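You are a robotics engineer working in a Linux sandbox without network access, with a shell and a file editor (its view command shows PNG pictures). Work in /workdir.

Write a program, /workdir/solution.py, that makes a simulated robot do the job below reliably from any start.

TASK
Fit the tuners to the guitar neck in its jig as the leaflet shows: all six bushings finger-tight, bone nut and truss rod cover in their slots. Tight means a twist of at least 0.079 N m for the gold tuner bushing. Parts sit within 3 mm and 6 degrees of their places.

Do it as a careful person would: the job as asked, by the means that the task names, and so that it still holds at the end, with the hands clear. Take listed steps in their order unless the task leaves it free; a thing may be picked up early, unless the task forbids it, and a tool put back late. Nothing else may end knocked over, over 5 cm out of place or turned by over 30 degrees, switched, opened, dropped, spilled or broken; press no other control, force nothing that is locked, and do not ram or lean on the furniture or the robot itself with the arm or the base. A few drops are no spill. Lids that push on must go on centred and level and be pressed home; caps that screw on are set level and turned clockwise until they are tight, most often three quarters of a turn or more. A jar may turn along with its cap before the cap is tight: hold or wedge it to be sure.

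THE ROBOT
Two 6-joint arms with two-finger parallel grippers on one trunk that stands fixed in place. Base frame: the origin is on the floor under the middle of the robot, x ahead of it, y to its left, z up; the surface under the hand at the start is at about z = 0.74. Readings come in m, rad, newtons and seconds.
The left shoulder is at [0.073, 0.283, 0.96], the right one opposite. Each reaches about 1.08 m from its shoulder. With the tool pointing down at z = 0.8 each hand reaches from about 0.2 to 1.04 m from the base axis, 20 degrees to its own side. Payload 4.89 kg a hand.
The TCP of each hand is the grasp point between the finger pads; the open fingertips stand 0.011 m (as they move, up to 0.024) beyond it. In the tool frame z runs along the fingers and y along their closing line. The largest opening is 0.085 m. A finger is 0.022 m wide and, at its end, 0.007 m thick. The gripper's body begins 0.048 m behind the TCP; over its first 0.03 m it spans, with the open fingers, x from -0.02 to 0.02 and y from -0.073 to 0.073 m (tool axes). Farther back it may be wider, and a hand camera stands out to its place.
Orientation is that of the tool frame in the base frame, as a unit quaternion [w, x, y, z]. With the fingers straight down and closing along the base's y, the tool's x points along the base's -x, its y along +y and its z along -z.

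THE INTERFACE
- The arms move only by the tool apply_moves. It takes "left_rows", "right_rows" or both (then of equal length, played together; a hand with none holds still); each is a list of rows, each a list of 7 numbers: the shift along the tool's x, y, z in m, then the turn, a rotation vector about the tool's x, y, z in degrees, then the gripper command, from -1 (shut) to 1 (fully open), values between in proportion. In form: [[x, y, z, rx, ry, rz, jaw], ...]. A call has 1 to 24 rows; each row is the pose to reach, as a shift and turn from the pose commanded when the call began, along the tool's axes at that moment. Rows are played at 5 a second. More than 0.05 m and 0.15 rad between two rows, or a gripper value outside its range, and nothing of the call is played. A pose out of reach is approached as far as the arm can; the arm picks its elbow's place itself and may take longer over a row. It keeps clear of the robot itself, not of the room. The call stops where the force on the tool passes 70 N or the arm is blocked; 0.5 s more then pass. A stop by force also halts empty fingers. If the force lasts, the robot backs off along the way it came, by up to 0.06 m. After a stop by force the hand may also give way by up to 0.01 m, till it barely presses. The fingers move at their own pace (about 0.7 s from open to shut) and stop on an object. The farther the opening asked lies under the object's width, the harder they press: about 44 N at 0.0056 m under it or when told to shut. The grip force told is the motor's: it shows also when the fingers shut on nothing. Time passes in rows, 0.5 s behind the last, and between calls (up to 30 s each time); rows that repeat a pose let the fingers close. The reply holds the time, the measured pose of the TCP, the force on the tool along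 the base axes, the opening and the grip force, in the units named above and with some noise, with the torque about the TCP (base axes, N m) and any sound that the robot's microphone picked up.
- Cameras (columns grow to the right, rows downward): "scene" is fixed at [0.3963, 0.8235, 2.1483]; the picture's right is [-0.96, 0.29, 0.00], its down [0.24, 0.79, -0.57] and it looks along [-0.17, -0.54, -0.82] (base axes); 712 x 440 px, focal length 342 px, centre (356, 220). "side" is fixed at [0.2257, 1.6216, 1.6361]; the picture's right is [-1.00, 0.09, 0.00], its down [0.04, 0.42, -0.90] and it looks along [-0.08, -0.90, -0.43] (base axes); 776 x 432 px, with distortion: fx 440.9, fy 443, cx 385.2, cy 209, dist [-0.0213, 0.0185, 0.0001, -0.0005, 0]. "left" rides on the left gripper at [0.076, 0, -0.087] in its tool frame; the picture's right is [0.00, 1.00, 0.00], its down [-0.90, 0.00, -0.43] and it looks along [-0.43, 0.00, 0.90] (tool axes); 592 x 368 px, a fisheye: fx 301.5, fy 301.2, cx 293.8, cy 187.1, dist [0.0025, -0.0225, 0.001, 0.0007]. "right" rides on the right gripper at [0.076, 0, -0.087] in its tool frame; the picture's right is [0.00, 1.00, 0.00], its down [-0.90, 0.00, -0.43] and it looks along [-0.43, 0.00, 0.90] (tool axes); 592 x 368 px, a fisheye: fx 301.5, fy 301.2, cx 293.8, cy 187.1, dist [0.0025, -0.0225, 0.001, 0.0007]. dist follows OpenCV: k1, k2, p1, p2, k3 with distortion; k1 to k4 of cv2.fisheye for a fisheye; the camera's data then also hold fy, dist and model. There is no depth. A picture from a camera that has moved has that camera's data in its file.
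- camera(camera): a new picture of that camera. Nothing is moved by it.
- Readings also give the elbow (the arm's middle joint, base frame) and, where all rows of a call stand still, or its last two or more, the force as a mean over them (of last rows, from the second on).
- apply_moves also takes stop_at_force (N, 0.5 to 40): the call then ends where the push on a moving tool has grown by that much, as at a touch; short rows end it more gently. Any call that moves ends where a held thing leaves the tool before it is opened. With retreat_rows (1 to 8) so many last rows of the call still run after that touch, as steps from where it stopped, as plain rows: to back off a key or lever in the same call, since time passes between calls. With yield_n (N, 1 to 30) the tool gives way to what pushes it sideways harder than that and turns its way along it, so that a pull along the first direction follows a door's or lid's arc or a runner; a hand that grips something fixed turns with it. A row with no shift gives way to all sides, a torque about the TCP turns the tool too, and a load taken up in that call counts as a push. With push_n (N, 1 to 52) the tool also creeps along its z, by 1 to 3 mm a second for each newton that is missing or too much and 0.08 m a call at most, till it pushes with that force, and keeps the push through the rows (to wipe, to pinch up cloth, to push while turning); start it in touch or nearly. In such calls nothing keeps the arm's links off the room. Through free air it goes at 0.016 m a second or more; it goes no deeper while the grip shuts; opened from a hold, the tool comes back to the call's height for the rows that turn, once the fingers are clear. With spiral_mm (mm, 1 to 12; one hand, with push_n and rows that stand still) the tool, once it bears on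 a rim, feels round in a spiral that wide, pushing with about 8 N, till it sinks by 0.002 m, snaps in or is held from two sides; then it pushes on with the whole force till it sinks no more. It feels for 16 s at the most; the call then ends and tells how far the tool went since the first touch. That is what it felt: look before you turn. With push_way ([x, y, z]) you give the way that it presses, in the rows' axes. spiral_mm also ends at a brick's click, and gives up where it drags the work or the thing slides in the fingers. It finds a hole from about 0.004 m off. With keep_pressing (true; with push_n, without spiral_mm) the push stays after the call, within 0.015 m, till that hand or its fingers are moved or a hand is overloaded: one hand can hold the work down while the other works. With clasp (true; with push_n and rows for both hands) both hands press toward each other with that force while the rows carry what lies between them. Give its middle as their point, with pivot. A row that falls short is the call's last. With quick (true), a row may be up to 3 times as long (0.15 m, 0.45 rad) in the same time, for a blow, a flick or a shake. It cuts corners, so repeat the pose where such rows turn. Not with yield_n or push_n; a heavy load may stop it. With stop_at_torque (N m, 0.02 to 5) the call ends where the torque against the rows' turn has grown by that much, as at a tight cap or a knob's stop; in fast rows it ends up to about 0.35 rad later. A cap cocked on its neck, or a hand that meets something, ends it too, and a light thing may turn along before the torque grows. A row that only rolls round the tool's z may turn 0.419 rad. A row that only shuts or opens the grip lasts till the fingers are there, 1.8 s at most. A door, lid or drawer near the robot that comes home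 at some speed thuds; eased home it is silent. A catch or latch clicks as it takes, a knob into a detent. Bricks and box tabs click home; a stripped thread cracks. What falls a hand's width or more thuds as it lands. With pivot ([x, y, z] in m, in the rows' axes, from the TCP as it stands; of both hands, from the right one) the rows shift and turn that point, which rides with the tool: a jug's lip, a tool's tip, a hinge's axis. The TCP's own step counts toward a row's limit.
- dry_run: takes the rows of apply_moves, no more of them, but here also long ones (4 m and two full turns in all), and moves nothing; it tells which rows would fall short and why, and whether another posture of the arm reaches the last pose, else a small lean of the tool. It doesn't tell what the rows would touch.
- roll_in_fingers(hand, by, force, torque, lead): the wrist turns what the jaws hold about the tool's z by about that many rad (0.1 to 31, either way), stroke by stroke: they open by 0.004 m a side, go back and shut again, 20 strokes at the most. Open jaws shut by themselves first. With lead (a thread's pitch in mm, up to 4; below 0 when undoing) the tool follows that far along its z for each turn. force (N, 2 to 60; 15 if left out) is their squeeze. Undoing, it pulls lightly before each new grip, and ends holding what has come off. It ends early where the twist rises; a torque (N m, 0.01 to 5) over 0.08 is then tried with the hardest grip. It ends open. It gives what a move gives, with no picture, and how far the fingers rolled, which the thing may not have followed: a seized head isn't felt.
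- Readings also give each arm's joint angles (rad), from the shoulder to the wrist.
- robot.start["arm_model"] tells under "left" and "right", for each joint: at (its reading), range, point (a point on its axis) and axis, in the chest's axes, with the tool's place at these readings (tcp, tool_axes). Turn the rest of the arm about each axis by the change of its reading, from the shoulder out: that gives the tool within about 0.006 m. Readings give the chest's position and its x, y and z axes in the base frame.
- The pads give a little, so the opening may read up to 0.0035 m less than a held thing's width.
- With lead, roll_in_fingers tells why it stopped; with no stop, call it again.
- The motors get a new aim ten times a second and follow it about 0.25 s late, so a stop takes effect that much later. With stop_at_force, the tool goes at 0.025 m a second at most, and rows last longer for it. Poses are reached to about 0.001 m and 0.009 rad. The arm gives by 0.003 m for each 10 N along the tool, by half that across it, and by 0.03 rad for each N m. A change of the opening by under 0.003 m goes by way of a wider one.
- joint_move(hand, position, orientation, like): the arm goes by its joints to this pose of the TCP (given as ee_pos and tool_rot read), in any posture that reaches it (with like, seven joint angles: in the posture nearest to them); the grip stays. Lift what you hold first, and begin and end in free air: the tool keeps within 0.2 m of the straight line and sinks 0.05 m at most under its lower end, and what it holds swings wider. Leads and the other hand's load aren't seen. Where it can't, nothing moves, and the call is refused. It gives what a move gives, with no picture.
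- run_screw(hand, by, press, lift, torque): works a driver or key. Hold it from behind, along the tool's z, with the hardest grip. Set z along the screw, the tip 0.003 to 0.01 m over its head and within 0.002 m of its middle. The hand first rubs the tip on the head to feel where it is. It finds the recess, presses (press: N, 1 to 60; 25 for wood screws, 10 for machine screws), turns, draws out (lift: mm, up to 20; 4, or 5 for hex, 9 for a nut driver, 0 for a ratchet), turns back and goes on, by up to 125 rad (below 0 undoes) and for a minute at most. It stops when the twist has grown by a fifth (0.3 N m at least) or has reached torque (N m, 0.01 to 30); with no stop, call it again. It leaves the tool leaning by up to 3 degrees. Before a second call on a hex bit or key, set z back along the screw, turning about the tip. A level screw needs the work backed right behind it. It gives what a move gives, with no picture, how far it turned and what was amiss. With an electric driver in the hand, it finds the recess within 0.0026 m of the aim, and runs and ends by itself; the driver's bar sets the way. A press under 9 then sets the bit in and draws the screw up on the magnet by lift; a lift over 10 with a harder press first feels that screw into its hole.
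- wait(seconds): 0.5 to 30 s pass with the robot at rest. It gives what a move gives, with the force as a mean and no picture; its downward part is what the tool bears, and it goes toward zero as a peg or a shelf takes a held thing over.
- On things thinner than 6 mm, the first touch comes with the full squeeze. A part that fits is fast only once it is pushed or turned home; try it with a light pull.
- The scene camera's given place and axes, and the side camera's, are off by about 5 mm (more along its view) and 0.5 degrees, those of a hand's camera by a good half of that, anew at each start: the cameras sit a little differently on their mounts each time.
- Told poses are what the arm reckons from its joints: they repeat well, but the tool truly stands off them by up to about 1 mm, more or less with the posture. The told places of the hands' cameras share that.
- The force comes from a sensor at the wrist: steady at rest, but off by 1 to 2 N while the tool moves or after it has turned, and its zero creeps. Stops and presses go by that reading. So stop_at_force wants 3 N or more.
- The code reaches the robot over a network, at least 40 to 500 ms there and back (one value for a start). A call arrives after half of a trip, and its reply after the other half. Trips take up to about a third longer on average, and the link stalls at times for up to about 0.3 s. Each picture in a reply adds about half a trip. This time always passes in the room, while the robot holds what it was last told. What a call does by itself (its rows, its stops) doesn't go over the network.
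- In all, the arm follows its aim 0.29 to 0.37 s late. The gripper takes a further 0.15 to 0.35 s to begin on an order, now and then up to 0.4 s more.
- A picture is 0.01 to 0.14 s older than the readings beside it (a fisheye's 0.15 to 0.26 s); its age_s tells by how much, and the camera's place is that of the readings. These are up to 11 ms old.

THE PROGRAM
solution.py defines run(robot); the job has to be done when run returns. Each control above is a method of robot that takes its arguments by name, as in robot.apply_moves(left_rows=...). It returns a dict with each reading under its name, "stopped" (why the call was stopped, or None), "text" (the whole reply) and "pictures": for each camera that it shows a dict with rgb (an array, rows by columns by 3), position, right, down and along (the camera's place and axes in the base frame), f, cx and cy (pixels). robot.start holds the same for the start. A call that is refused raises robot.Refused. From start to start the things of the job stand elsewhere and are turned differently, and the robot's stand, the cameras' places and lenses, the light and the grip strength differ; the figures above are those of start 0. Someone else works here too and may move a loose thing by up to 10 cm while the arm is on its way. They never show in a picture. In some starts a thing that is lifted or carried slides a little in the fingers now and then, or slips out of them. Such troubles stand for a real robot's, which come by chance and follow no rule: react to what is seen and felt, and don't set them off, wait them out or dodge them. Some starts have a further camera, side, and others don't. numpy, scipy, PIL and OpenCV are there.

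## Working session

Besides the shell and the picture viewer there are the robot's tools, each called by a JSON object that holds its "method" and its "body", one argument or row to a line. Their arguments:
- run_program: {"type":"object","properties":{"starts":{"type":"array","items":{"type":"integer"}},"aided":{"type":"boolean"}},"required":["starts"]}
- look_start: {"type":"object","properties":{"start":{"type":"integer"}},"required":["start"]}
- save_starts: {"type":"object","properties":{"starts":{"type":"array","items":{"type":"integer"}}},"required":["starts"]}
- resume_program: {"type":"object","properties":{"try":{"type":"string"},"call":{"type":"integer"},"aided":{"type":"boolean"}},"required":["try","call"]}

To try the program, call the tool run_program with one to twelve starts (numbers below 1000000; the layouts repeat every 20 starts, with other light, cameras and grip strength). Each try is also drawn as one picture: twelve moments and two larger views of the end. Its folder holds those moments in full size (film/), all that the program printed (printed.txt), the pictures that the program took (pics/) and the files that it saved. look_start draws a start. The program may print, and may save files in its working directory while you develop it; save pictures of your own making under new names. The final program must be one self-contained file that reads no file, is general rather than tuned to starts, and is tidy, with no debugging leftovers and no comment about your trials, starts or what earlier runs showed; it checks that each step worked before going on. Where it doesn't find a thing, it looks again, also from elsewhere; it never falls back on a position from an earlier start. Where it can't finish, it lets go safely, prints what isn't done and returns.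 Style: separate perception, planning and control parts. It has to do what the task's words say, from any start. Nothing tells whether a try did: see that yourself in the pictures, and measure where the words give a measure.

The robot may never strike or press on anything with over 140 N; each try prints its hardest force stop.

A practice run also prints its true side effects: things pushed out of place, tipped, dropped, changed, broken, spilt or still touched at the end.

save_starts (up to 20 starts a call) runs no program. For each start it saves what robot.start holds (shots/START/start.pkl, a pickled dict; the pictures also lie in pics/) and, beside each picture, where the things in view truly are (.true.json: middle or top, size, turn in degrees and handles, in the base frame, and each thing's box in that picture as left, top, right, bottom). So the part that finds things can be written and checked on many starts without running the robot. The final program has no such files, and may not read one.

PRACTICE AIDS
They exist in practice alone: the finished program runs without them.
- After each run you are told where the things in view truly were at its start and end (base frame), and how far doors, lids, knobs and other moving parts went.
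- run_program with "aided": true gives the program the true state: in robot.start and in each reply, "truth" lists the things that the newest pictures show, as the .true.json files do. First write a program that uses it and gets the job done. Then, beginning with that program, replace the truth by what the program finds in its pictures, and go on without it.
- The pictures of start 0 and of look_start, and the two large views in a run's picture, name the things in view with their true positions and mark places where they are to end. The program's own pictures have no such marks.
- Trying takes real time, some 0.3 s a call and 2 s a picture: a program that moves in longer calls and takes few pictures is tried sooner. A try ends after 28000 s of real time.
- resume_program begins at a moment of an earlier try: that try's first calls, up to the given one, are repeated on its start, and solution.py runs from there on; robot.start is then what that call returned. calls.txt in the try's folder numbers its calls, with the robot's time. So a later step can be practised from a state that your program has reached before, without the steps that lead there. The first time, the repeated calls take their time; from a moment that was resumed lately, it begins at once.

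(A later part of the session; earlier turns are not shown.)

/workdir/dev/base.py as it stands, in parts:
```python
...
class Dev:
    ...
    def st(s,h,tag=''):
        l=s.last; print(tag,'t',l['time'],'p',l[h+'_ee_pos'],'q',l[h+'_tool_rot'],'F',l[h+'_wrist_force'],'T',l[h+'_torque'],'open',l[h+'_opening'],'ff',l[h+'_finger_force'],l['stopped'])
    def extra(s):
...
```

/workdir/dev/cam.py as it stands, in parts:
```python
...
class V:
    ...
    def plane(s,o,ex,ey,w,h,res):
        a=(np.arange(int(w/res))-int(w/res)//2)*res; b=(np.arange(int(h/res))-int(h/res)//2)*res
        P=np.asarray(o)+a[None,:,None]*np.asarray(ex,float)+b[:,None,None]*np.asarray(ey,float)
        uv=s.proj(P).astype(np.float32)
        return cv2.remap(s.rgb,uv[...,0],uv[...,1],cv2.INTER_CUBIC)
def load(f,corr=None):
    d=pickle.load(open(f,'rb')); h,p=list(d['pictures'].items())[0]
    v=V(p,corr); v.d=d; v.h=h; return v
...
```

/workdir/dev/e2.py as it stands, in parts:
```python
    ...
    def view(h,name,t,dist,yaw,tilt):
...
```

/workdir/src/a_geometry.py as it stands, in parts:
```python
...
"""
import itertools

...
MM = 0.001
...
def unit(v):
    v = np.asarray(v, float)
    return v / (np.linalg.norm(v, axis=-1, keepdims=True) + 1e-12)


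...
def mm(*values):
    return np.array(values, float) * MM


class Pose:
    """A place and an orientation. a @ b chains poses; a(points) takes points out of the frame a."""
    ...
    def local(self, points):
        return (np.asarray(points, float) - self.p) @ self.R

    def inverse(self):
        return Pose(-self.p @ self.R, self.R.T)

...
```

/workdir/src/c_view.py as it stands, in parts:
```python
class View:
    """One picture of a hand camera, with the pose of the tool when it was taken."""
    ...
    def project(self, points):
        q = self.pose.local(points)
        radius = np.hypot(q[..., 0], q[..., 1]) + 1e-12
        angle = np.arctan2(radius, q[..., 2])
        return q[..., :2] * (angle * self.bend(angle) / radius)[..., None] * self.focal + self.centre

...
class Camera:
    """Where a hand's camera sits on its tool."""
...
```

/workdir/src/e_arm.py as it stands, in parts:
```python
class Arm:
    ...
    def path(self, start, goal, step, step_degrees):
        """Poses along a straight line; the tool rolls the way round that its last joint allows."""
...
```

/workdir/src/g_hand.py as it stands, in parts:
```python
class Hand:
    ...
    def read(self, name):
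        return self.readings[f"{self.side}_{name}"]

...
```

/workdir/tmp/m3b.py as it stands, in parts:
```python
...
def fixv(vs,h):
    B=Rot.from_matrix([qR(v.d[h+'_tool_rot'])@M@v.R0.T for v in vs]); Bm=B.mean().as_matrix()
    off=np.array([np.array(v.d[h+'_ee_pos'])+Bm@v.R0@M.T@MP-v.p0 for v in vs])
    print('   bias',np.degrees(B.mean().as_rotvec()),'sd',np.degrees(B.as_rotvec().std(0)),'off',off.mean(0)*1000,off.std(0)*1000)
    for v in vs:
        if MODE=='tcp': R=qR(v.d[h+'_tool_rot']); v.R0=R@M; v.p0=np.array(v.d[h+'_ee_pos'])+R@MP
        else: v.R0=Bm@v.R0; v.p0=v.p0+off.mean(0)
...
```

{"method": "run_program", "body": {
  "starts": [33,34,35,36,37,38,39],
  "aided": true
}}

```text
start 33: the program ran to its end; ended at 131 s after 99 calls; force stops 0; side effects: none; picture: runs/009_start33/film.png
truly, at the start (base frame, m): maple guitar neck middle [0.453, -0.219, 0.776], turned -90.0 degrees; tuner middle [0.567, 0.26, 0.77], turned -26.0 degrees; tuner middle [0.472, 0.335, 0.76], turned -98.0 degrees; tuner middle [0.556, 0.167, 0.77], turned 28.0 degrees; tuner middle [0.778, 0.226, 0.76], turned 32.0 degrees; tuner middle [0.737, 0.338, 0.76], turned 153.0 degrees; tuner middle [0.658, 0.301, 0.77], turned 178.0 degrees; slotted bone nut middle [0.414, 0.273, 0.758], turned 0.0 degrees; cream truss rod cover middle [0.461, 0.17, 0.755], turned 106.0 degrees; gold tuner bushing middle [0.712, 0.011, 0.745], turned -166.0 degrees; gold tuner bushing middle [0.516, 0.295, 0.755], turned 35.0 degrees; gold tuner bushing middle [0.371, 0.058, 0.745], turned -176.0 degrees; gold tuner bushing middle [0.352, 0.128, 0.745], turned -137.0 degrees; gold tuner bushing middle [0.672, 0.352, 0.745], turned -149.0 degrees; gold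 tuner bushing middle [0.472, 0.408, 0.745], turned 138.0 degrees; tuner jig middle [0.6, -0.212, 0.768], turned -90.0 degrees
truly, at the end (base frame, m): maple guitar neck middle [0.453, -0.219, 0.776], turned -90.0 degrees; tuner middle [0.567, 0.26, 0.77], turned -26.0 degrees; tuner middle [0.531, 0.354, 0.76], turned -109.0 degrees; tuner middle [0.556, 0.167, 0.77], turned 28.0 degrees; tuner middle [0.778, 0.226, 0.76], turned 32.0 degrees; tuner middle [0.737, 0.338, 0.76], turned 153.0 degrees; tuner middle [0.658, 0.301, 0.77], turned 178.0 degrees; slotted bone nut middle [0.414, 0.273, 0.758], turned 0.0 degrees; cream truss rod cover middle [0.461, 0.17, 0.755], turned 106.0 degrees; gold tuner bushing middle [0.712, 0.011, 0.745], turned -166.0 degrees; gold tuner bushing middle [0.516, 0.295, 0.755], turned 35.0 degrees; gold tuner bushing middle [0.371, 0.058, 0.745], turned -176.0 degrees; gold tuner bushing middle [0.352, 0.128, 0.745], turned -137.0 degrees; gold tuner bushing middle [0.672, 0.352, 0.745], turned -149.0 degrees; gold tuner bushing middle [0.472, 0.408, 0.745], turned 138.0 degrees; tuner jig middle [0.6, -0.212, 0.768], turned -90.0 degrees
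14
time 130.6

start 34: the program ran to its end; ended at 110 s after 91 calls; force stops 0; side effects: none; picture: runs/009_start34/film.png
truly, at the start (base frame, m): maple guitar neck middle [0.653, -0.326, 0.776], turned -89.0 degrees; tuner middle [0.828, 0.084, 0.77], turned -40.0 degrees; tuner middle [0.568, 0.089, 0.76], turned -151.0 degrees; tuner middle [0.941, 0.195, 0.76], turned 42.0 degrees; tuner middle [0.814, 0.275, 0.76], turned 103.0 degrees; tuner middle [0.619, 0.274, 0.76], turned -119.0 degrees; tuner middle [0.841, 0.186, 0.77], turned -46.0 degrees; slotted bone nut middle [0.614, 0.173, 0.758], turned 0.0 degrees; cream truss rod cover middle [0.565, -0.194, 0.745], turned 54.0 degrees; gold tuner bushing middle [0.781, 0.054, 0.745], turned -109.0 degrees; gold tuner bushing middle [0.711, 0.03, 0.745], turned -143.0 degrees; gold tuner bushing middle [0.714, 0.138, 0.755], turned -27.0 degrees; gold tuner bushing middle [0.892, 0.199, 0.755], turned -178.0 degrees; gold tuner bushing middle [0.802, 0.337, 0.745], turned -166.0 degrees; gold tuner bushing middle [0.904, -0.157, 0.745], turned -139.0 degrees; neck board middle [0.652, -0.332, 0.752], turned -89.0 degrees
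truly, at the end (base frame, m): maple guitar neck middle [0.653, -0.326, 0.776], turned -89.0 degrees; tuner middle [0.828, 0.084, 0.77], turned -40.0 degrees; tuner middle [0.568, 0.089, 0.76], turned -151.0 degrees; tuner middle [0.941, 0.195, 0.76], turned 42.0 degrees; tuner middle [0.814, 0.275, 0.76], turned 103.0 degrees; tuner middle [0.619, 0.274, 0.76], turned -119.0 degrees; tuner middle [0.841, 0.186, 0.77], turned -46.0 degrees; slotted bone nut middle [0.614, 0.173, 0.758], turned 0.0 degrees; cream truss rod cover middle [0.565, -0.194, 0.745], turned 54.0 degrees; neck board middle [0.652, -0.332, 0.752], turned -89.0 degrees; tuner jig middle [0.8, -0.312, 0.768], turned -90.0 degrees; red tuner board middle [0.75, 0.137, 0.749], turned -90.0 degrees
no reach block left (np.float64(1.0064557582251), np.float64(-22.671353435974673))
no reach block left (np.float64(0.9897586191936504), np.float64(63.10333953205651))
14
no reach {'name': 'gold tuner bushing', 'centre': [0.904, -0.157, 0.745], 'size': [0.015, 0.015, 0.011], 'yaw': -139.0, 'tilt': 0, 'foot_top_z': [0.74, 0.751]}
time 109.4

start 35: the program ran to its end; ended at 119 s after 99 calls; force stops 0; side effects: none; picture: runs/009_start35/film.png
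truly, at the start (base frame, m): maple guitar neck middle [0.597, -0.367, 0.776], turned -93.0 degrees; tuner middle [0.692, 0.128, 0.77], turned 114.0 degrees; tuner middle [0.526, 0.311, 0.76], turned -69.0 degrees; tuner middle [0.867, 0.038, 0.76], turned -10.0 degrees; tuner middle [0.819, 0.248, 0.77], turned 61.0 degrees; tuner middle [0.862, 0.095, 0.76], turned 85.0 degrees; tuner middle [0.788, 0.326, 0.76], turned 30.0 degrees; slotted bone nut middle [0.564, 0.223, 0.758], turned 0.0 degrees; cream truss rod cover middle [0.513, 0.199, 0.745], turned 64.0 degrees; gold tuner bushing middle [0.832, 0.169, 0.755], turned 32.0 degrees; gold tuner bushing middle [0.873, 0.168, 0.745], turned 75.0 degrees; gold tuner bushing middle [0.712, 0.331, 0.745], turned 164.0 degrees; gold tuner bushing middle [0.536, 0.098, 0.745], turned -172.0 degrees; gold tuner bushing middle [0.617, 0.324, 0.745], turned -51.0 degrees; gold tuner bushing middle [0.634, 0.179, 0.755], turned -15.0 degrees; tuner jig middle [0.75, -0.262, 0.768], turned -90.0 degrees
truly, at the end (base frame, m): maple guitar neck middle [0.597, -0.367, 0.776], turned -93.0 degrees; tuner middle [0.692, 0.128, 0.77], turned 114.0 degrees; tuner middle [0.526, 0.311, 0.76], turned -69.0 degrees; tuner middle [0.867, 0.038, 0.76], turned -10.0 degrees; tuner middle [0.819, 0.248, 0.77], turned 61.0 degrees; tuner middle [0.862, 0.095, 0.76], turned 85.0 degrees; tuner middle [0.788, 0.326, 0.76], turned 30.0 degrees; slotted bone nut middle [0.564, 0.223, 0.758], turned 0.0 degrees; cream truss rod cover middle [0.513, 0.199, 0.745], turned 64.0 degrees; gold tuner bushing middle [0.832, 0.169, 0.755], turned 32.0 degrees; gold tuner bushing middle [0.873, 0.168, 0.745], turned 75.0 degrees; gold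 tuner bushing middle [0.712, 0.331, 0.745], turned 164.0 degrees; gold tuner bushing middle [0.536, 0.098, 0.745], turned -172.0 degrees; gold tuner bushing middle [0.617, 0.324, 0.745], turned -51.0 degrees; gold tuner bushing middle [0.634, 0.179, 0.755], turned -15.0 degrees; red tuner board middle [0.7, 0.187, 0.749], turned -90.0 degrees
14
time 118.4

start 36: the program ran to its end; ended at 123 s after 99 calls; force stops 0; side effects: none; picture: runs/009_start36/film.png
truly, at the start (base frame, m): maple guitar neck middle [0.535, -0.263, 0.776], turned -91.0 degrees; tuner middle [0.524, 0.326, 0.76], turned 138.0 degrees; tuner middle [0.634, 0.333, 0.76], turned 98.0 degrees; tuner middle [0.58, 0.298, 0.76], turned 1.0 degrees; tuner middle [0.853, 0.14, 0.75], turned -59.0 degrees; tuner middle [0.754, 0.29, 0.75], turned -25.0 degrees; tuner middle [0.817, -0.026, 0.76], turned 68.0 degrees; slotted bone nut middle [0.514, 0.223, 0.758], turned 0.0 degrees; cream truss rod cover middle [0.473, 0.151, 0.745], turned -82.0 degrees; gold tuner bushing middle [0.921, 0.2, 0.745], turned 63.0 degrees; gold tuner bushing middle [0.682, 0.118, 0.755], turned -173.0 degrees; gold tuner bushing middle [0.658, 0.271, 0.745], turned 23.0 degrees; gold tuner bushing middle [0.947, 0.292, 0.745], turned 146.0 degrees; gold tuner bushing middle [0.627, 0.124, 0.755], turned 107.0 degrees; gold tuner bushing middle [0.613, -0.082, 0.745], turned -170.0 degrees; neck board middle [0.535, -0.269, 0.752], turned -91.0 degrees
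truly, at the end (base frame, m): maple guitar neck middle [0.535, -0.263, 0.776], turned -91.0 degrees; tuner middle [0.524, 0.326, 0.76], turned 138.0 degrees; tuner middle [0.634, 0.333, 0.76], turned 98.0 degrees; tuner middle [0.58, 0.298, 0.76], turned 1.0 degrees; tuner middle [0.853, 0.14, 0.75], turned -59.0 degrees; tuner middle [0.754, 0.29, 0.75], turned -25.0 degrees; tuner middle [0.817, -0.026, 0.76], turned 68.0 degrees; slotted bone nut middle [0.514, 0.223, 0.758], turned 0.0 degrees; cream truss rod cover middle [0.473, 0.151, 0.745], turned -82.0 degrees; gold tuner bushing middle [0.921, 0.2, 0.745], turned 63.0 degrees; gold tuner bushing middle [0.682, 0.118, 0.755], turned -173.0 degrees; gold tuner bushing middle [0.658, 0.271, 0.745], turned 23.0 degrees; gold tuner bushing middle [0.947, 0.292, 0.745], turned 146.0 degrees; gold tuner bushing middle [0.627, 0.124, 0.755], turned 107.0 degrees; gold tuner bushing middle [0.613, -0.082, 0.745], turned -170.0 degrees; red tuner board middle [0.65, 0.187, 0.749], turned -90.0 degrees
14
time 122.4

start 37: the program ran to its end; ended at 118 s after 99 calls; force stops 0; side effects: none; picture: runs/009_start37/film.png
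truly, at the start (base frame, m): maple guitar neck middle [0.495, -0.398, 0.776], turned -95.0 degrees; tuner middle [0.495, 0.253, 0.76], turned 148.0 degrees; tuner middle [0.79, 0.227, 0.76], turned -69.0 degrees; tuner middle [0.639, 0.064, 0.77], turned 41.0 degrees; tuner middle [0.798, 0.153, 0.76], turned 131.0 degrees; tuner middle [0.765, -0.007, 0.76], turned 79.0 degrees; tuner middle [0.648, 0.245, 0.76], turned -104.0 degrees; slotted bone nut middle [0.464, 0.173, 0.758], turned 0.0 degrees; cream truss rod cover middle [0.717, 0.097, 0.755], turned -54.0 degrees; gold tuner bushing middle [0.701, 0.141, 0.755], turned 93.0 degrees; gold tuner bushing middle [0.588, 0.055, 0.745], turned -33.0 degrees; gold tuner bushing middle [0.464, 0.081, 0.755], turned -20.0 degrees; gold tuner bushing middle [0.419, -0.023, 0.745], turned 4.0 degrees; gold tuner bushing middle [0.862, 0.158, 0.745], turned 37.0 degrees; gold tuner bushing middle [0.417, 0.201, 0.745], turned 51.0 degrees; tuner jig middle [0.65, -0.312, 0.768], turned -90.0 degrees
truly, at the end (base frame, m): maple guitar neck middle [0.495, -0.398, 0.776], turned -95.0 degrees; tuner middle [0.495, 0.253, 0.76], turned 148.0 degrees; tuner middle [0.79, 0.227, 0.76], turned -69.0 degrees; tuner middle [0.639, 0.064, 0.77], turned 41.0 degrees; tuner middle [0.798, 0.153, 0.76], turned 131.0 degrees; tuner middle [0.765, -0.007, 0.76], turned 79.0 degrees; tuner middle [0.648, 0.245, 0.76], turned -104.0 degrees; slotted bone nut middle [0.464, 0.173, 0.758], turned 0.0 degrees; cream truss rod cover middle [0.717, 0.097, 0.755], turned -54.0 degrees; gold tuner bushing middle [0.701, 0.141, 0.755], turned 93.0 degrees; gold tuner bushing middle [0.588, 0.055, 0.745], turned -33.0 degrees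; gold tuner bushing middle [0.464, 0.081, 0.755], turned -20.0 degrees; gold tuner bushing middle [0.419, -0.023, 0.745], turned 4.0 degrees; gold tuner bushing middle [0.862, 0.158, 0.745], turned 37.0 degrees; red tuner board middle [0.6, 0.137, 0.749], turned -90.0 degrees; tuner leaflet middle [0.999, -0.102, 0.873], turned -82.0 degrees
14
time 118.0

start 38: the program ran to its end; ended at 119 s after 99 calls; force stops 0; side effects: none; picture: runs/009_start38/film.png
truly, at the start (base frame, m): maple guitar neck middle [0.49, -0.256, 0.776], turned -90.0 degrees; tuner middle [0.784, 0.298, 0.76], turned -85.0 degrees; tuner middle [0.562, 0.3, 0.76], turned 82.0 degrees; tuner middle [0.697, 0.256, 0.77], turned -105.0 degrees; tuner middle [0.806, 0.224, 0.76], turned -154.0 degrees; tuner middle [0.507, 0.206, 0.77], turned -121.0 degrees; tuner middle [0.755, 0.094, 0.76], turned 81.0 degrees; slotted bone nut middle [0.464, 0.223, 0.758], turned 0.0 degrees; cream truss rod cover middle [0.468, 0.118, 0.755], turned -141.0 degrees; gold tuner bushing middle [0.518, 0.105, 0.745], turned -96.0 degrees; gold tuner bushing middle [0.817, 0.145, 0.745], turned 50.0 degrees; gold tuner bushing middle [0.651, 0.301, 0.745], turned 130.0 degrees; gold tuner bushing middle [0.419, 0.003, 0.745], turned -2.0 degrees; gold tuner bushing middle [0.558, 0.088, 0.745], turned -23.0 degrees; gold tuner bushing middle [0.525, 0.34, 0.745], turned -19.0 degrees; red tuner board middle [0.6, 0.187, 0.749], turned -90.0 degrees
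truly, at the end (base frame, m): maple guitar neck middle [0.49, -0.256, 0.776], turned -90.0 degrees; tuner middle [0.784, 0.298, 0.76], turned -85.0 degrees; tuner middle [0.647, 0.342, 0.76], turned 93.0 degrees; tuner middle [0.697, 0.256, 0.77], turned -105.0 degrees; tuner middle [0.806, 0.224, 0.76], turned -154.0 degrees; tuner middle [0.507, 0.206, 0.77], turned -121.0 degrees; tuner middle [0.755, 0.094, 0.76], turned 81.0 degrees; slotted bone nut middle [0.464, 0.223, 0.758], turned 0.0 degrees; cream truss rod cover middle [0.468, 0.118, 0.755], turned -141.0 degrees; gold tuner bushing middle [0.817, 0.145, 0.745], turned 50.0 degrees; gold tuner bushing middle [0.651, 0.301, 0.745], turned 130.0 degrees; gold tuner bushing middle [0.419, 0.003, 0.745], turned -2.0 degrees; gold tuner bushing middle [0.558, 0.088, 0.745], turned -23.0 degrees; red tuner board middle [0.6, 0.187, 0.749], turned -90.0 degrees; tuner leaflet middle [0.978, -0.177, 0.873], turned -98.0 degrees; tuner jig middle [0.65, -0.262, 0.768], turned -90.0 degrees
14
time 118.3

start 39: the program ran to its end; ended at 119 s after 99 calls; force stops 0; side effects: none; picture: runs/009_start39/film.png
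truly, at the start (base frame, m): maple guitar neck middle [0.555, -0.196, 0.776], turned -89.0 degrees; tuner middle [0.733, 0.351, 0.75], turned -40.0 degrees; tuner middle [0.723, 0.212, 0.77], turned 96.0 degrees; tuner middle [0.842, 0.242, 0.76], turned 81.0 degrees; tuner middle [0.788, 0.183, 0.77], turned -8.0 degrees; tuner middle [0.779, 0.294, 0.77], turned -55.0 degrees; tuner middle [0.462, 0.11, 0.76], turned -17.0 degrees; slotted bone nut middle [0.509, 0.27, 0.758], turned 1.0 degrees; cream truss rod cover middle [0.544, 0.42, 0.745], turned 118.0 degrees; gold tuner bushing middle [0.585, 0.326, 0.745], turned 82.0 degrees; gold tuner bushing middle [0.727, 0.15, 0.747], turned -14.0 degrees; gold tuner bushing middle [0.609, 0.211, 0.755], turned -51.0 degrees; gold tuner bushing middle [0.478, 0.216, 0.747], turned -2.0 degrees; gold tuner bushing middle [0.735, 0.394, 0.745], turned 166.0 degrees; gold tuner bushing middle [0.832, 0.141, 0.745], turned 43.0 degrees; neck board middle [0.554, -0.202, 0.752], turned -89.0 degrees
truly, at the end (base frame, m): maple guitar neck middle [0.555, -0.196, 0.776], turned -89.0 degrees; tuner middle [0.733, 0.351, 0.75], turned -40.0 degrees; tuner middle [0.723, 0.212, 0.77], turned 96.0 degrees; tuner middle [0.842, 0.242, 0.76], turned 81.0 degrees; tuner middle [0.788, 0.183, 0.77], turned -8.0 degrees; tuner middle [0.779, 0.294, 0.77], turned -55.0 degrees; tuner middle [0.462, 0.11, 0.76], turned -17.0 degrees; slotted bone nut middle [0.509, 0.27, 0.758], turned 1.0 degrees; cream truss rod cover middle [0.544, 0.42, 0.745], turned 118.0 degrees; gold tuner bushing middle [0.585, 0.326, 0.745], turned 82.0 degrees; gold tuner bushing middle [0.609, 0.211, 0.755], turned -51.0 degrees; gold tuner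 bushing middle [0.478, 0.216, 0.747], turned -2.0 degrees; gold tuner bushing middle [0.735, 0.394, 0.745], turned 166.0 degrees; gold tuner bushing middle [0.832, 0.141, 0.745], turned 43.0 degrees; red tuner board middle [0.645, 0.235, 0.749], turned -89.0 degrees; neck board middle [0.554, -0.202, 0.752], turned -89.0 degrees
14
time 118.8
```

```bash
cd /workdir; cat > dev/data.py <<'E'
import pickle,glob,sys,os,re,time
sys.path.insert(0,'/workdir')
def load_src():
    g={}
    src=''.join(open(f).read() for f in sorted(glob.glob('/workdir/src/*.py')))
    open('/tmp/all_src.py','w').write(src)
    exec(compile(src,'/tmp/all_src.py','exec'),g); return g
globals().update(load_src())
np.set_printoptions(precision=3,suppress=True,linewidth=220)
def rpose(d,h):
    q=d[h+'_tool_rot']; return Pose(d[h+'_ee_pos'],Rotation.from_quat([*q[1:],q[0]]).as_matrix())
class Run:
    def __init__(s,folder):
        s.folder=folder; s.log=pickle.load(open(folder+'/log.pkl','rb')); s.start=int(folder.split('start')[-1])
        files=sorted([f for f in glob.glob(folder+'/pics/*.png') if not os.path.basename(f).startswith('000_')],key=lambda f:int(os.path.basename(f).split('_')[0]))
        files=files[-len(s.log):] if len(files)>len(s.log) else files
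        s.cams={}; s.views=[]
        for d,f in zip(s.log,files):
            h=d['side']; pic=dict(d['pic'],rgb=cv2.imread(f)[:,:,::-1].copy()); t=rpose(d,h)
            if h not in s.cams: s.cams[h]=Camera(pic,t)
            v=View(pic,t,d[h+'_opening'],s.cams[h]); v.tag=d['tag']; v.side=h; v.truth=d['truth']; v.file=f; v.d=d; s.views.append(v)
        c=folder+'/cal.pkl'
        if os.path.exists(c):
            for h,(p,R) in pickle.load(open(c,'rb')).items():
                if h in s.cams: s.cams[h].mount=Pose(p,R)
    def get(s,tag,side=None): return [v for v in s.views if v.tag.startswith(tag) and side in(None,v.side)]
    def things(s,views=None):
        T={}
        for v in views or s.get('survey')+s.get('block')+s.get('calib'):
            for t in v.truth or []: T[(t['name'],tuple(t['centre']))]=t
        return list(T.values())
    def thing(s,key):
        r=[t for t in s.things(s.views) if key in t['name']]; return r[0] if r else None
SETS=sorted(glob.glob('/workdir/runs/00[789]_start*'),key=lambda f:int(f.split('start')[-1]))
def montage(ims,cols,out='/workdir/tmp/a.png',scale=1):
    ims=[cv2.resize(i,None,fx=scale,fy=scale,interpolation=cv2.INTER_CUBIC) if scale!=1 else i for i in ims]
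    ims=[np.dstack([i]*3) if i.ndim==2 else i for i in ims]
    H=max(i.shape[0] for i in ims)+2; W=max(i.shape[1] for i in ims)+2
    ims=[np.pad(np.clip(i,0,255).astype(np.uint8),((0,H-i.shape[0]),(0,W-i.shape[1]),(0,0))) for i in ims]
    while len(ims)%cols: ims.append(np.zeros_like(ims[0]))
    cv2.imwrite(out,np.vstack([np.hstack(ims[i:i+cols]) for i in range(0,len(ims),cols)])[:,:,::-1])
def label(im,text):
    im=np.ascontiguousarray(np.clip(im,0,255).astype(np.uint8)); cv2.putText(im,text,(2,11),0,0.4,(0,255,255),1); return im
def crop(v,p,r=40):
    u=np.round(v.project(np.array(p))).astype(int); im=np.pad(v.rgb,((r,r),(r,r),(0,0))); u=np.clip(u,0,[591,367])
    return im[u[1]:u[1]+2*r,u[0]:u[0]+2*r]
E
```

```text
(no output)
```

```bash
cd /workdir; cat > /tmp/t.py <<'E'
exec(open('/workdir/dev/data.py').read())
ims=[];ims2=[]
for f in SETS:
    r=Run(f); n=0;m=0
    for a,b in zip(r.views,r.views[1:]):
        if a.tag.startswith('top') and b.tag.startswith('pre'):
            _,k,x,y=a.tag.split(); c=np.array([float(x),float(y)])
            t=min(b.truth,key=lambda t:np.linalg.norm(t['centre'][:2]-c))
            if k=='bushing' and (t['tilt']>5 or n<2):
                n+=t['tilt']<=5; ims+=[label(cv2.resize(crop(v,t['centre'],22),None,fx=3,fy=3,interpolation=cv2.INTER_CUBIC),f"{r.start} t{t['tilt']}") for v in(a,b)]
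            if k=='tuner' and (t['tilt']>10 or m<1):
                m+=t['tilt']<=10; ims2+=[label(cv2.resize(crop(v,t['centre'],55),None,fx=1.4,fy=1.4,interpolation=cv2.INTER_CUBIC),f"{r.start} t{t['tilt']}") for v in(a,b)]
montage(ims,14); montage(ims2,12,'/workdir/tmp/b.png')
E
python /tmp/t.py
```

```text
(no output)
```

View /workdir/tmp/a.png

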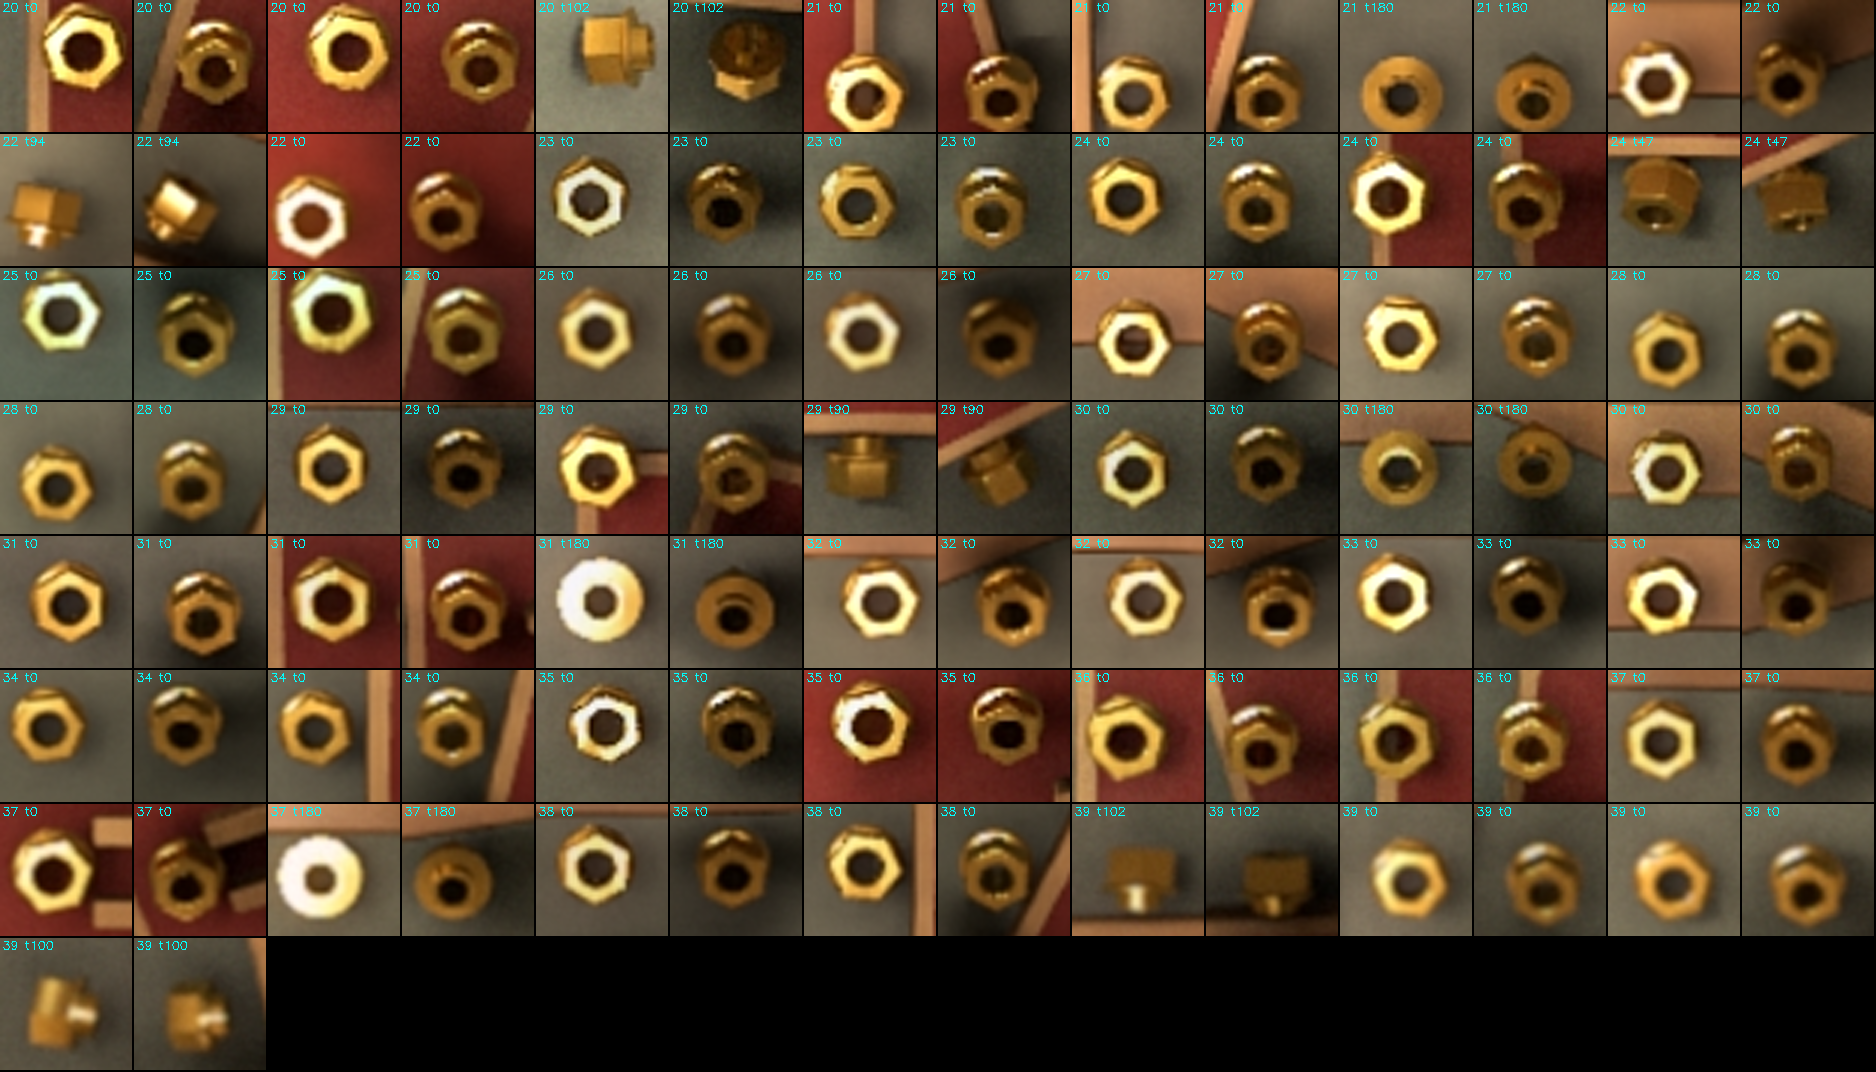

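View /workdir/tmp/b.png

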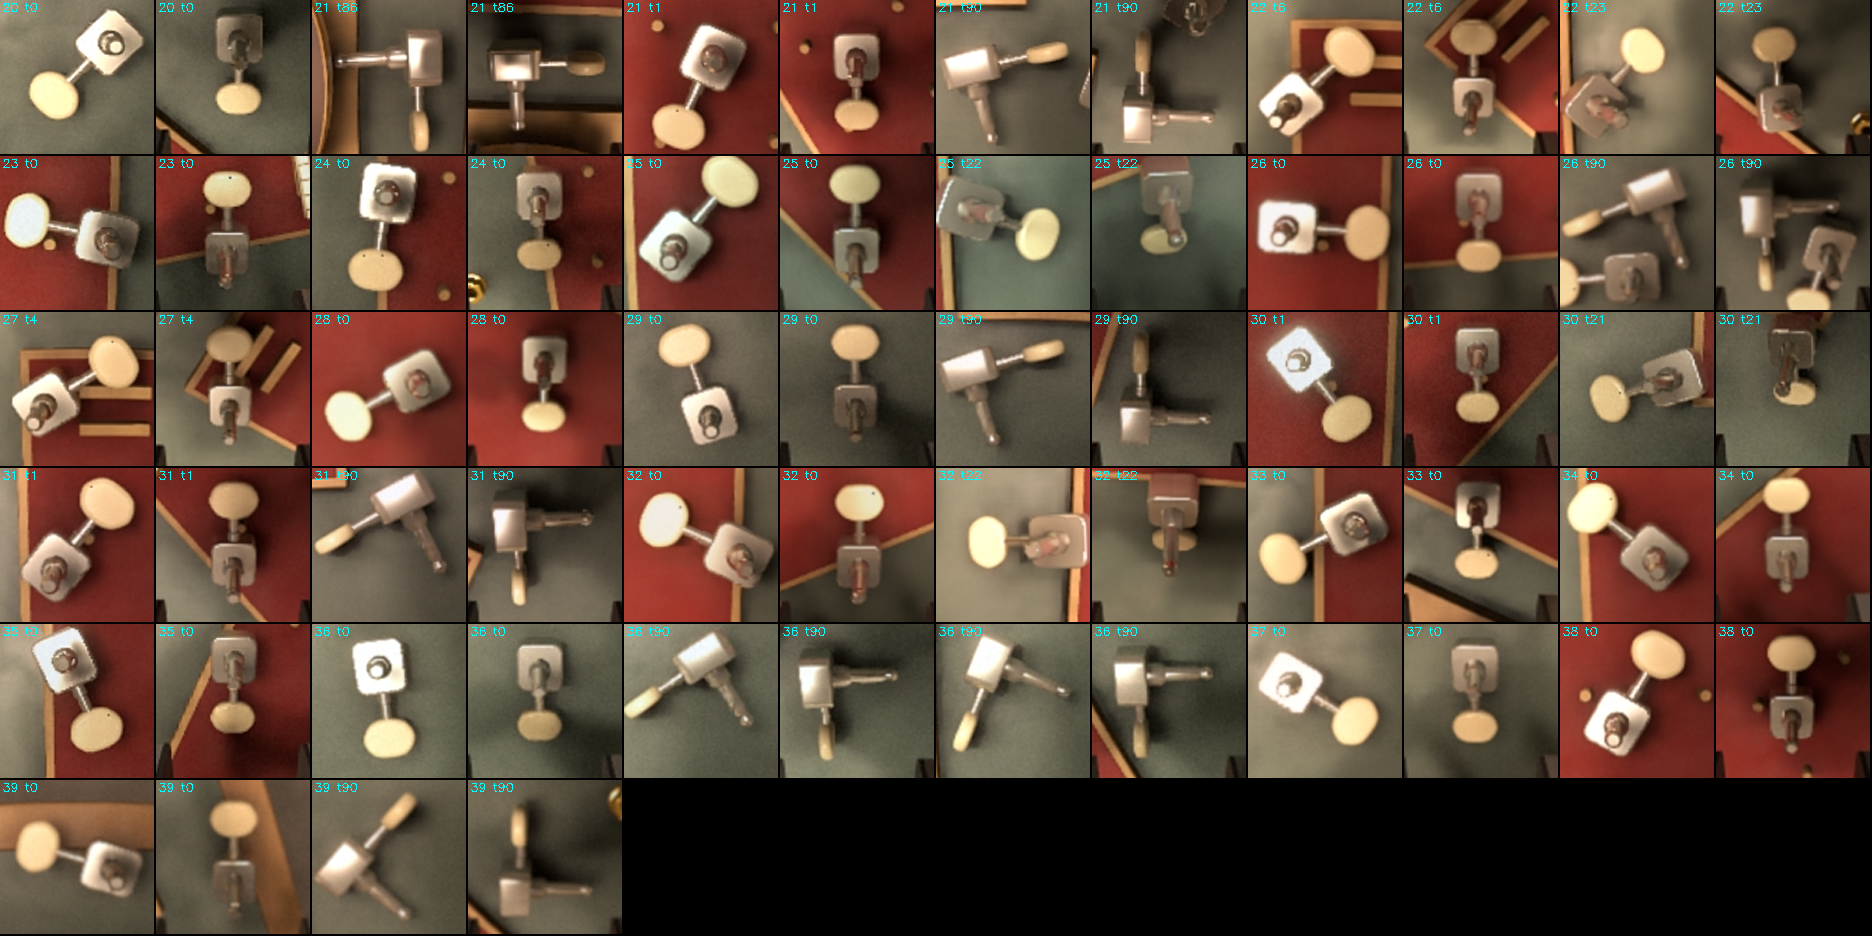

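```bash
cd /workdir && cat > src/b_shapes.py <<'E'


# ======================================================================================================================
# The shapes of the things (their measures in mm)
# ======================================================================================================================

TABLE = 0.74
WIDEST = 0.085


def oval(width, length=None, centre=(0, 0), count=24, phase=0.0):
    angles = np.radians(phase) + np.arange(count) * 2 * np.pi / count
    return np.column_stack([width / 2 * np.cos(angles), (length or width) / 2 * np.sin(angles)]) + centre


def oblong(width, length, radius=0.0, centre=(0, 0)):
    corners = []
    for quarter, signs in enumerate([(1, 1), (-1, 1), (-1, -1), (1, -1)]):
        for angle in np.radians(90 * quarter + np.linspace(0, 90, 5 if radius else 1)):
            corners.append(np.multiply(signs, [width / 2 - radius, length / 2 - radius])
                           + radius * np.array([np.cos(angle), np.sin(angle)]))
    return np.array(corners) + centre


def at_height(outline, height):
    return np.column_stack([outline, np.full(len(outline), height)])


def prism(outline, low, high):
    return np.vstack([at_height(outline, low), at_height(outline, high)])


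def box(xs, ys, zs):
    return np.array(list(itertools.product(xs, ys, zs)), float)


class Solid:
    """A convex body, given by its corners."""

    def __init__(self, corners):
        self.hull = ConvexHull(np.asarray(corners) * MM)
        self.corners = self.hull.points[self.hull.vertices]
        self.planes = np.unique(self.hull.equations.round(7), axis=0)

    def distance(self, points):
        """Below zero inside; outside it is the distance or somewhat less."""
        return (points @ self.planes[:, :3].T + self.planes[:, 3]).max(-1)

    def crossed(self, points, rays):
        """Which of the rays from these points pass through the body."""
        height = points @ self.planes[:, :3].T + self.planes[:, 3] + 0.1 * MM
        slope = rays @ self.planes[:, :3].T
        reach = -height / np.where(np.abs(slope) < 1e-9, 1e-9, slope)
        enter = np.where(slope < -1e-9, reach, 0).max(1)
        return np.where(slope > -1e-9, reach, np.inf).min(1) > enter

    def edges(self):
        """The ends of each edge and the normals of the two faces that meet in it."""
        hull = self.hull
        for face, neighbours in enumerate(hull.neighbors):
            for corner, other in enumerate(neighbours):
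                first, second = hull.equations[[face, other], :3]
                if other > face and first @ second < 0.9999:
                    yield *hull.points[np.delete(hull.simplices[face], corner)], first, second


class Shape:
    """Convex bodies, with points spread along the edges that a camera may see."""

    def __init__(self, name, bodies, rims=(), spacing=1.5):
        self.name, self.solids = name, [Solid(corners) for corners in bodies]
        self.corners = np.vstack([solid.corners for solid in self.solids])
        self.middle = (self.corners.min(0) + self.corners.max(0)) / 2
        self.radius = np.linalg.norm(self.corners - self.middle, axis=1).max()
        edges = [(*edge, index) for index, solid in enumerate(self.solids) for edge in solid.edges()]
        for rim, facing in rims:
            edges += [(a * MM, b * MM, facing, facing, -1) for a, b in zip(rim, np.roll(rim, -1, 0))]
        rows = []
        for a, b, first, second, index in edges:
            count = max(1, round(np.linalg.norm(b - a) / (spacing * MM)))
            rows += [(a + (b - a) * (k + 0.5) / count, (b - a) / count, first, second, index) for k in range(count)]
        self.points, self.steps, self.first, self.second, self.owner = (np.array(column) for column in zip(*rows))
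        self.sharp = (np.sum(self.first * self.second, 1) < 0.6) | (self.owner < 0)

    def visible(self, eye):
        """The indices of the edge points seen from a place in the shape's frame, and which of them are outline."""
        rays = eye - self.points
        first, second = np.sum(self.first * rays, 1) > 0, np.sum(self.second * rays, 1) > 0
        chosen = np.flatnonzero((first != second) | (first & self.sharp))
        for index, solid in enumerate(self.solids):
            hidden = solid.crossed(self.points[chosen], unit(rays[chosen])) & (self.owner[chosen] != index)
            chosen = chosen[~hidden]
        return chosen, (first != second)[chosen]

    def distance(self, points):
        return np.min([solid.distance(points) for solid in self.solids], axis=0)


HOLES = np.array([(along, across, 0) for along in (-38, 0, 38) for across in (-21, 21)]) * MM

# A tuner stands on its body, with its post up along z and its button toward -y.
TUNER = Shape("tuner", [
    prism(oblong(20, 22, 3), 0, 12),
    prism(oval(9), 12, 19),
    np.vstack([prism(oval(6), 19, 38.5), at_height(oval(4), 40)]),
    prism(oval(4, count=12, centre=(0, 8.5)), 11, 22) @ np.array([[1, 0, 0], [0, 0, 1], [0, -1, 0]]),
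    np.vstack([prism(oval(20, 16, (0, -29.5)), 7.5, 9.5), prism(oval(17.5, 13.5, (0, -29.5)), 5.5, 11.5)])])

# A bushing stands on its sleeve, with its hexagon up and two of the flats across y.
BUSHING = Shape("bushing", [prism(oval(9), 0, 3), prism(oval(15), 3, 4.2), prism(oval(13.86, count=6), 4.2, 11)],
                [(at_height(oval(6.8), 11), Z), (at_height(oval(6.8), 0), -Z)], spacing=1.0)

# The nut is long along y, and its bevel looks toward -x.
NUT = Shape("nut", [prism(oblong(6, 43), 0, 9)])

# The cover stands on its tab and is long along x.
COVER = Shape("cover", [prism(oblong(17, 7), 0, 6),
                        np.vstack([prism(oval(38, 24, count=36), 6, 9), at_height(oval(36, 22, count=36), 10)])])

# The block's frame is the middle of its top, with x along the jig and away from the cradle.
BLOCK = Shape("block", [prism(oblong(124, 76), -21, 0)],
              [(at_height(oblong(21.3, 23.3, 3, hole[:2] / MM), 0), Z) for hole in HOLES], spacing=2.5)


def fingertip(opening):
    """How far the fingertips stand beyond the TCP."""
    return (24.4 - 13.8 * ((opening / MM - 8) / 77) ** 2) * MM


def gripper_boxes(opening):
    """The hand as boxes in the tool's frame: the ranges of x, y and z of each, in mm."""
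    inner, tip = opening / MM / 2, fingertip(opening) / MM
    boxes = [((-20, 20), (-76, 76), (-78, -35)), ((-38, 38), (-38, 38), (-200, -78)),
             ((-56, -30), (-15, 15), (-120, -83)), ((30, 98), (-18, 18), (-115, -83))]
    for side in (-1, 1):
        boxes += [((-11, 11), (side * inner, side * (inner + 7)), (tip - 38, tip)),
                  ((-11, 11), (side * (inner + 7), side * (inner + 14)), (tip - 42, tip - 6)),
                  ((-18, 18), (side * inner, side * (inner + 33)), (tip - 60, tip - 42))]
    return boxes
E
cat > src/c_view.py <<'E'


# ======================================================================================================================
# Perception
# ======================================================================================================================

class Camera:
    """Where a hand's camera sits on its tool, and the colour that the bench's mat has in its pictures."""

    def __init__(self, picture, tool):
        axes = Rotation.from_matrix(np.column_stack([picture[key] for key in ("right", "down", "along")]))
        self.mount = tool.inverse() @ Pose(picture["position"], axes.as_matrix())
        self.mat = np.ones(3)


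class View:
    """One picture of a hand's camera, with the pose of the tool when it was taken."""

    def __init__(self, picture, tool, opening, camera):
        self.rgb, self.tool, self.opening, self.camera = picture["rgb"], tool, opening, camera
        self.focal = np.array([picture["f"], picture["fy"]])
        self.centre = np.array([picture["cx"], picture["cy"]])
        self.dist = np.array(picture["dist"])

    @property
    def pose(self):
        return self.tool @ self.camera.mount

    def bend(self, angle):
        k, square = self.dist, angle * angle
        return 1 + square * (k[0] + square * (k[1] + square * (k[2] + square * k[3])))

    def project(self, points):
        q = self.pose.local(points)
        radius = np.hypot(q[..., 0], q[..., 1]) + 1e-12
        angle = np.minimum(np.arctan2(radius, q[..., 2]), 1.5)
        return q[..., :2] * (angle * self.bend(angle) / radius)[..., None] * self.focal + self.centre

    def rays(self, pixels):
        flat = (np.asarray(pixels, float) - self.centre) / self.focal
        radius = np.linalg.norm(flat, axis=-1) + 1e-12
        angle = radius
        for _ in range(6):
            angle = radius / self.bend(angle)
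        side = flat * (np.sin(angle) / radius)[..., None]
        return np.concatenate([side, np.cos(angle)[..., None]], -1) @ self.pose.R.T

    def hit(self, pixels, height):
        """Where the rays of pixels meet a level plane."""
        rays, eye = self.rays(pixels), self.pose.p
        return eye + rays * ((height - eye[2]) / np.minimum(rays[..., 2], -1e-3))[..., None]

    def paint(self, bodies):
        """The pixels that convex bodies cover."""
        mask = np.zeros(self.rgb.shape[:2], np.uint8)
        for corners in bodies:
            cv2.fillConvexPoly(mask, cv2.convexHull(np.round(self.project(corners) * 8).astype(np.int32)), 1, shift=3)
        return mask

    @functools.cached_property
    def free(self):
        """1 for the pixels that show the room, 0 for the hand's own fingers and the picture's border."""
        boxes = gripper_boxes(self.opening)
        mask = self.paint(self.tool(box(*ranges) * MM) for ranges in boxes[:1] + boxes[4:])
        rows, columns = np.indices(mask.shape)
        mask[np.hypot(columns - self.centre[0], rows - self.centre[1]) > 1.0 * self.focal[0]] = 1
        mask[:2], mask[-2:] = 1, 1
        return 1 - mask

    @functools.cached_property
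    def slopes(self):
        """The picture's relative change along its columns and its rows, for each of three mixes of colours."""
        smooth = cv2.GaussianBlur(self.rgb.astype(np.float32), (0, 0), 0.8)
        level = cv2.GaussianBlur(smooth, (0, 0), 3.0) + 14
        mixes = np.array([[0.33, 0.34, 0.33], [1.1, -1.1, 0], [0.4, 0.4, -0.8]], np.float32).T
        return [(cv2.Sobel(smooth, -1, *way, scale=1 / 8) / level) @ mixes for way in ((1, 0), (0, 1))]

    def contrast(self, pixels, normals):
        """How sharply the picture changes at pixels across the given normals, less its change along the edge."""
        columns, rows = (sample(slope, pixels) for slope in self.slopes)
        across = np.linalg.norm(columns * normals[..., :1] + rows * normals[..., 1:], axis=-1)
        along = np.linalg.norm(columns * normals[..., 1:] - rows * normals[..., :1], axis=-1)
        return np.maximum(across - along, 0)


def sample(image, pixels, method=cv2.INTER_LINEAR):
    """An image's values at pixels that lie between its own."""
    grid = np.asarray(pixels, np.float32)
    values = cv2.remap(image, grid if grid.ndim == 3 else grid.reshape(-1, 1, 2), None, method)
    return values.reshape(*grid.shape[:-1], *image.shape[2:])


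class Flat:
    """A view redrawn as a map of a plane: its columns run along the frame's x and its rows along its y."""

    def __init__(self, view, frame, size, pitch):
        self.frame, self.pitch = frame, pitch
        self.half = np.round(np.array(size) / pitch / 2).astype(int)
        rows, columns = np.indices(2 * self.half[::-1] + 1)
        pixels = view.project(self.point(np.dstack([columns, rows])))
        self.free = sample(view.free, pixels, cv2.INTER_NEAREST) > 0
        self.rgb = sample(view.rgb, pixels, cv2.INTER_CUBIC).astype(np.float32) / view.camera.mat.astype(np.float32)

    def point(self, cells):
        flat = (np.asarray(cells) - self.half) * self.pitch
        return self.frame(np.concatenate([flat, np.zeros_like(flat[..., :1])], -1))

    def cell(self, points):
        return self.frame.local(points)[..., :2] / self.pitch + self.half


def tints(rgb):
    """How red and how blue colours are beside their green, as logarithms."""
    red, green, blue = np.moveaxis(np.log(np.maximum(rgb, 0) + 4.0), -1, 0)
    return red - green, blue - green
E
sed -i 's/^import itertools/import functools\nimport itertools/' src/a_geometry.py
cat > /tmp/t.py <<'E'
exec(open('/workdir/dev/data.py').read())
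for s in (TUNER,BUSHING,NUT,COVER,BLOCK): print(s.name,len(s.points),[len(b.planes) for b in s.solids],s.middle,s.radius)
ims=[]
r=Run(SETS[0])
for v in (r.get('survey')[1],r.get('pre')[1]):
    im=v.rgb.copy(); im[v.free==0]=im[v.free==0]//2+np.array([0,60,120],np.uint8); ims.append(im)
v=pickle.load(open('runs/006_start0/shot_010_over_t.pkl','rb')); t=rpose(v,'left'); p=v['pictures']['left']; v=View(p,t,v['left_opening'],Camera(p,t))
im=v.rgb.copy(); im[v.free==0]=im[v.free==0]//2+np.array([0,60,120],np.uint8); ims.append(im)
# colour statistics
rows=[]
for f in SETS:
    r=Run(f); nut=r.thing('nut'); tr=np.array(nut['centre'])+[0.136,-0.036,0]; tr[2]=0.75
    blk=tr+[0.05,-0.1935,0.023]
    for side in('left','right'):
        v=r.get('survey',side)[1]
        def col(c,s=(0.02,0.02)):
            fl=Flat(v,Pose(c),s,0.001); return np.median(fl.rgb[fl.free],0)
        mat=col(tr+[0.0,0.12,-0.01],(0.2,0.05)) if side=='left' else col(blk+[0.1,-0.1,-0.03],(0.04,0.2))
        cs=[col(tr,(0.2,0.1)),col(blk,(0.05,0.1)),col(blk+[0.02,-0.12,-0.02],(0.03,0.08))]
        rows.append([*mat,*tints(mat),*np.ravel([np.array(tints(c)) for c in cs]),*np.ravel([np.array(tints(c))-tints(mat) for c in cs])])
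rows=np.array(rows); print(np.nanmin(rows,0),np.nanmedian(rows,0),np.nanmax(rows,0),sep='\n')
montage(ims,3)
E
python /tmp/t.py 2>&1 | grep -v -i warn
```

```text
  return _methods._mean(a, axis=axis, dtype=dtype,
  ret = um.true_divide(
tuner 1260 [22, 26, 50, 14, 122] [ 0.    -0.013  0.02 ] 0.03230216470384799
bushing 414 [26, 26, 8] [0.    0.    0.005] 0.008847310325743074
nut 156 [6] [0.    0.    0.005] 0.022169799277395364
cover 424 [6, 110] [0.    0.    0.005] 0.0194164878389476
block 604 [6] [ 0.     0.    -0.011] 0.0734727840768267
[69.    65.    50.    -0.076 -0.271  0.839 -0.268 -0.42   0.163  0.213 -0.48   0.856  0.002 -0.396  0.428  0.266 -0.223]
[91.    92.    73.     0.05  -0.23   0.96  -0.2   -0.269  0.233  0.37  -0.425  0.905  0.027 -0.329  0.455  0.339 -0.199]
[155.    152.    120.      0.108  -0.191   1.006  -0.154  -0.164   0.284   0.435  -0.38    0.952   0.047  -0.24    0.493   0.37   -0.177]
```

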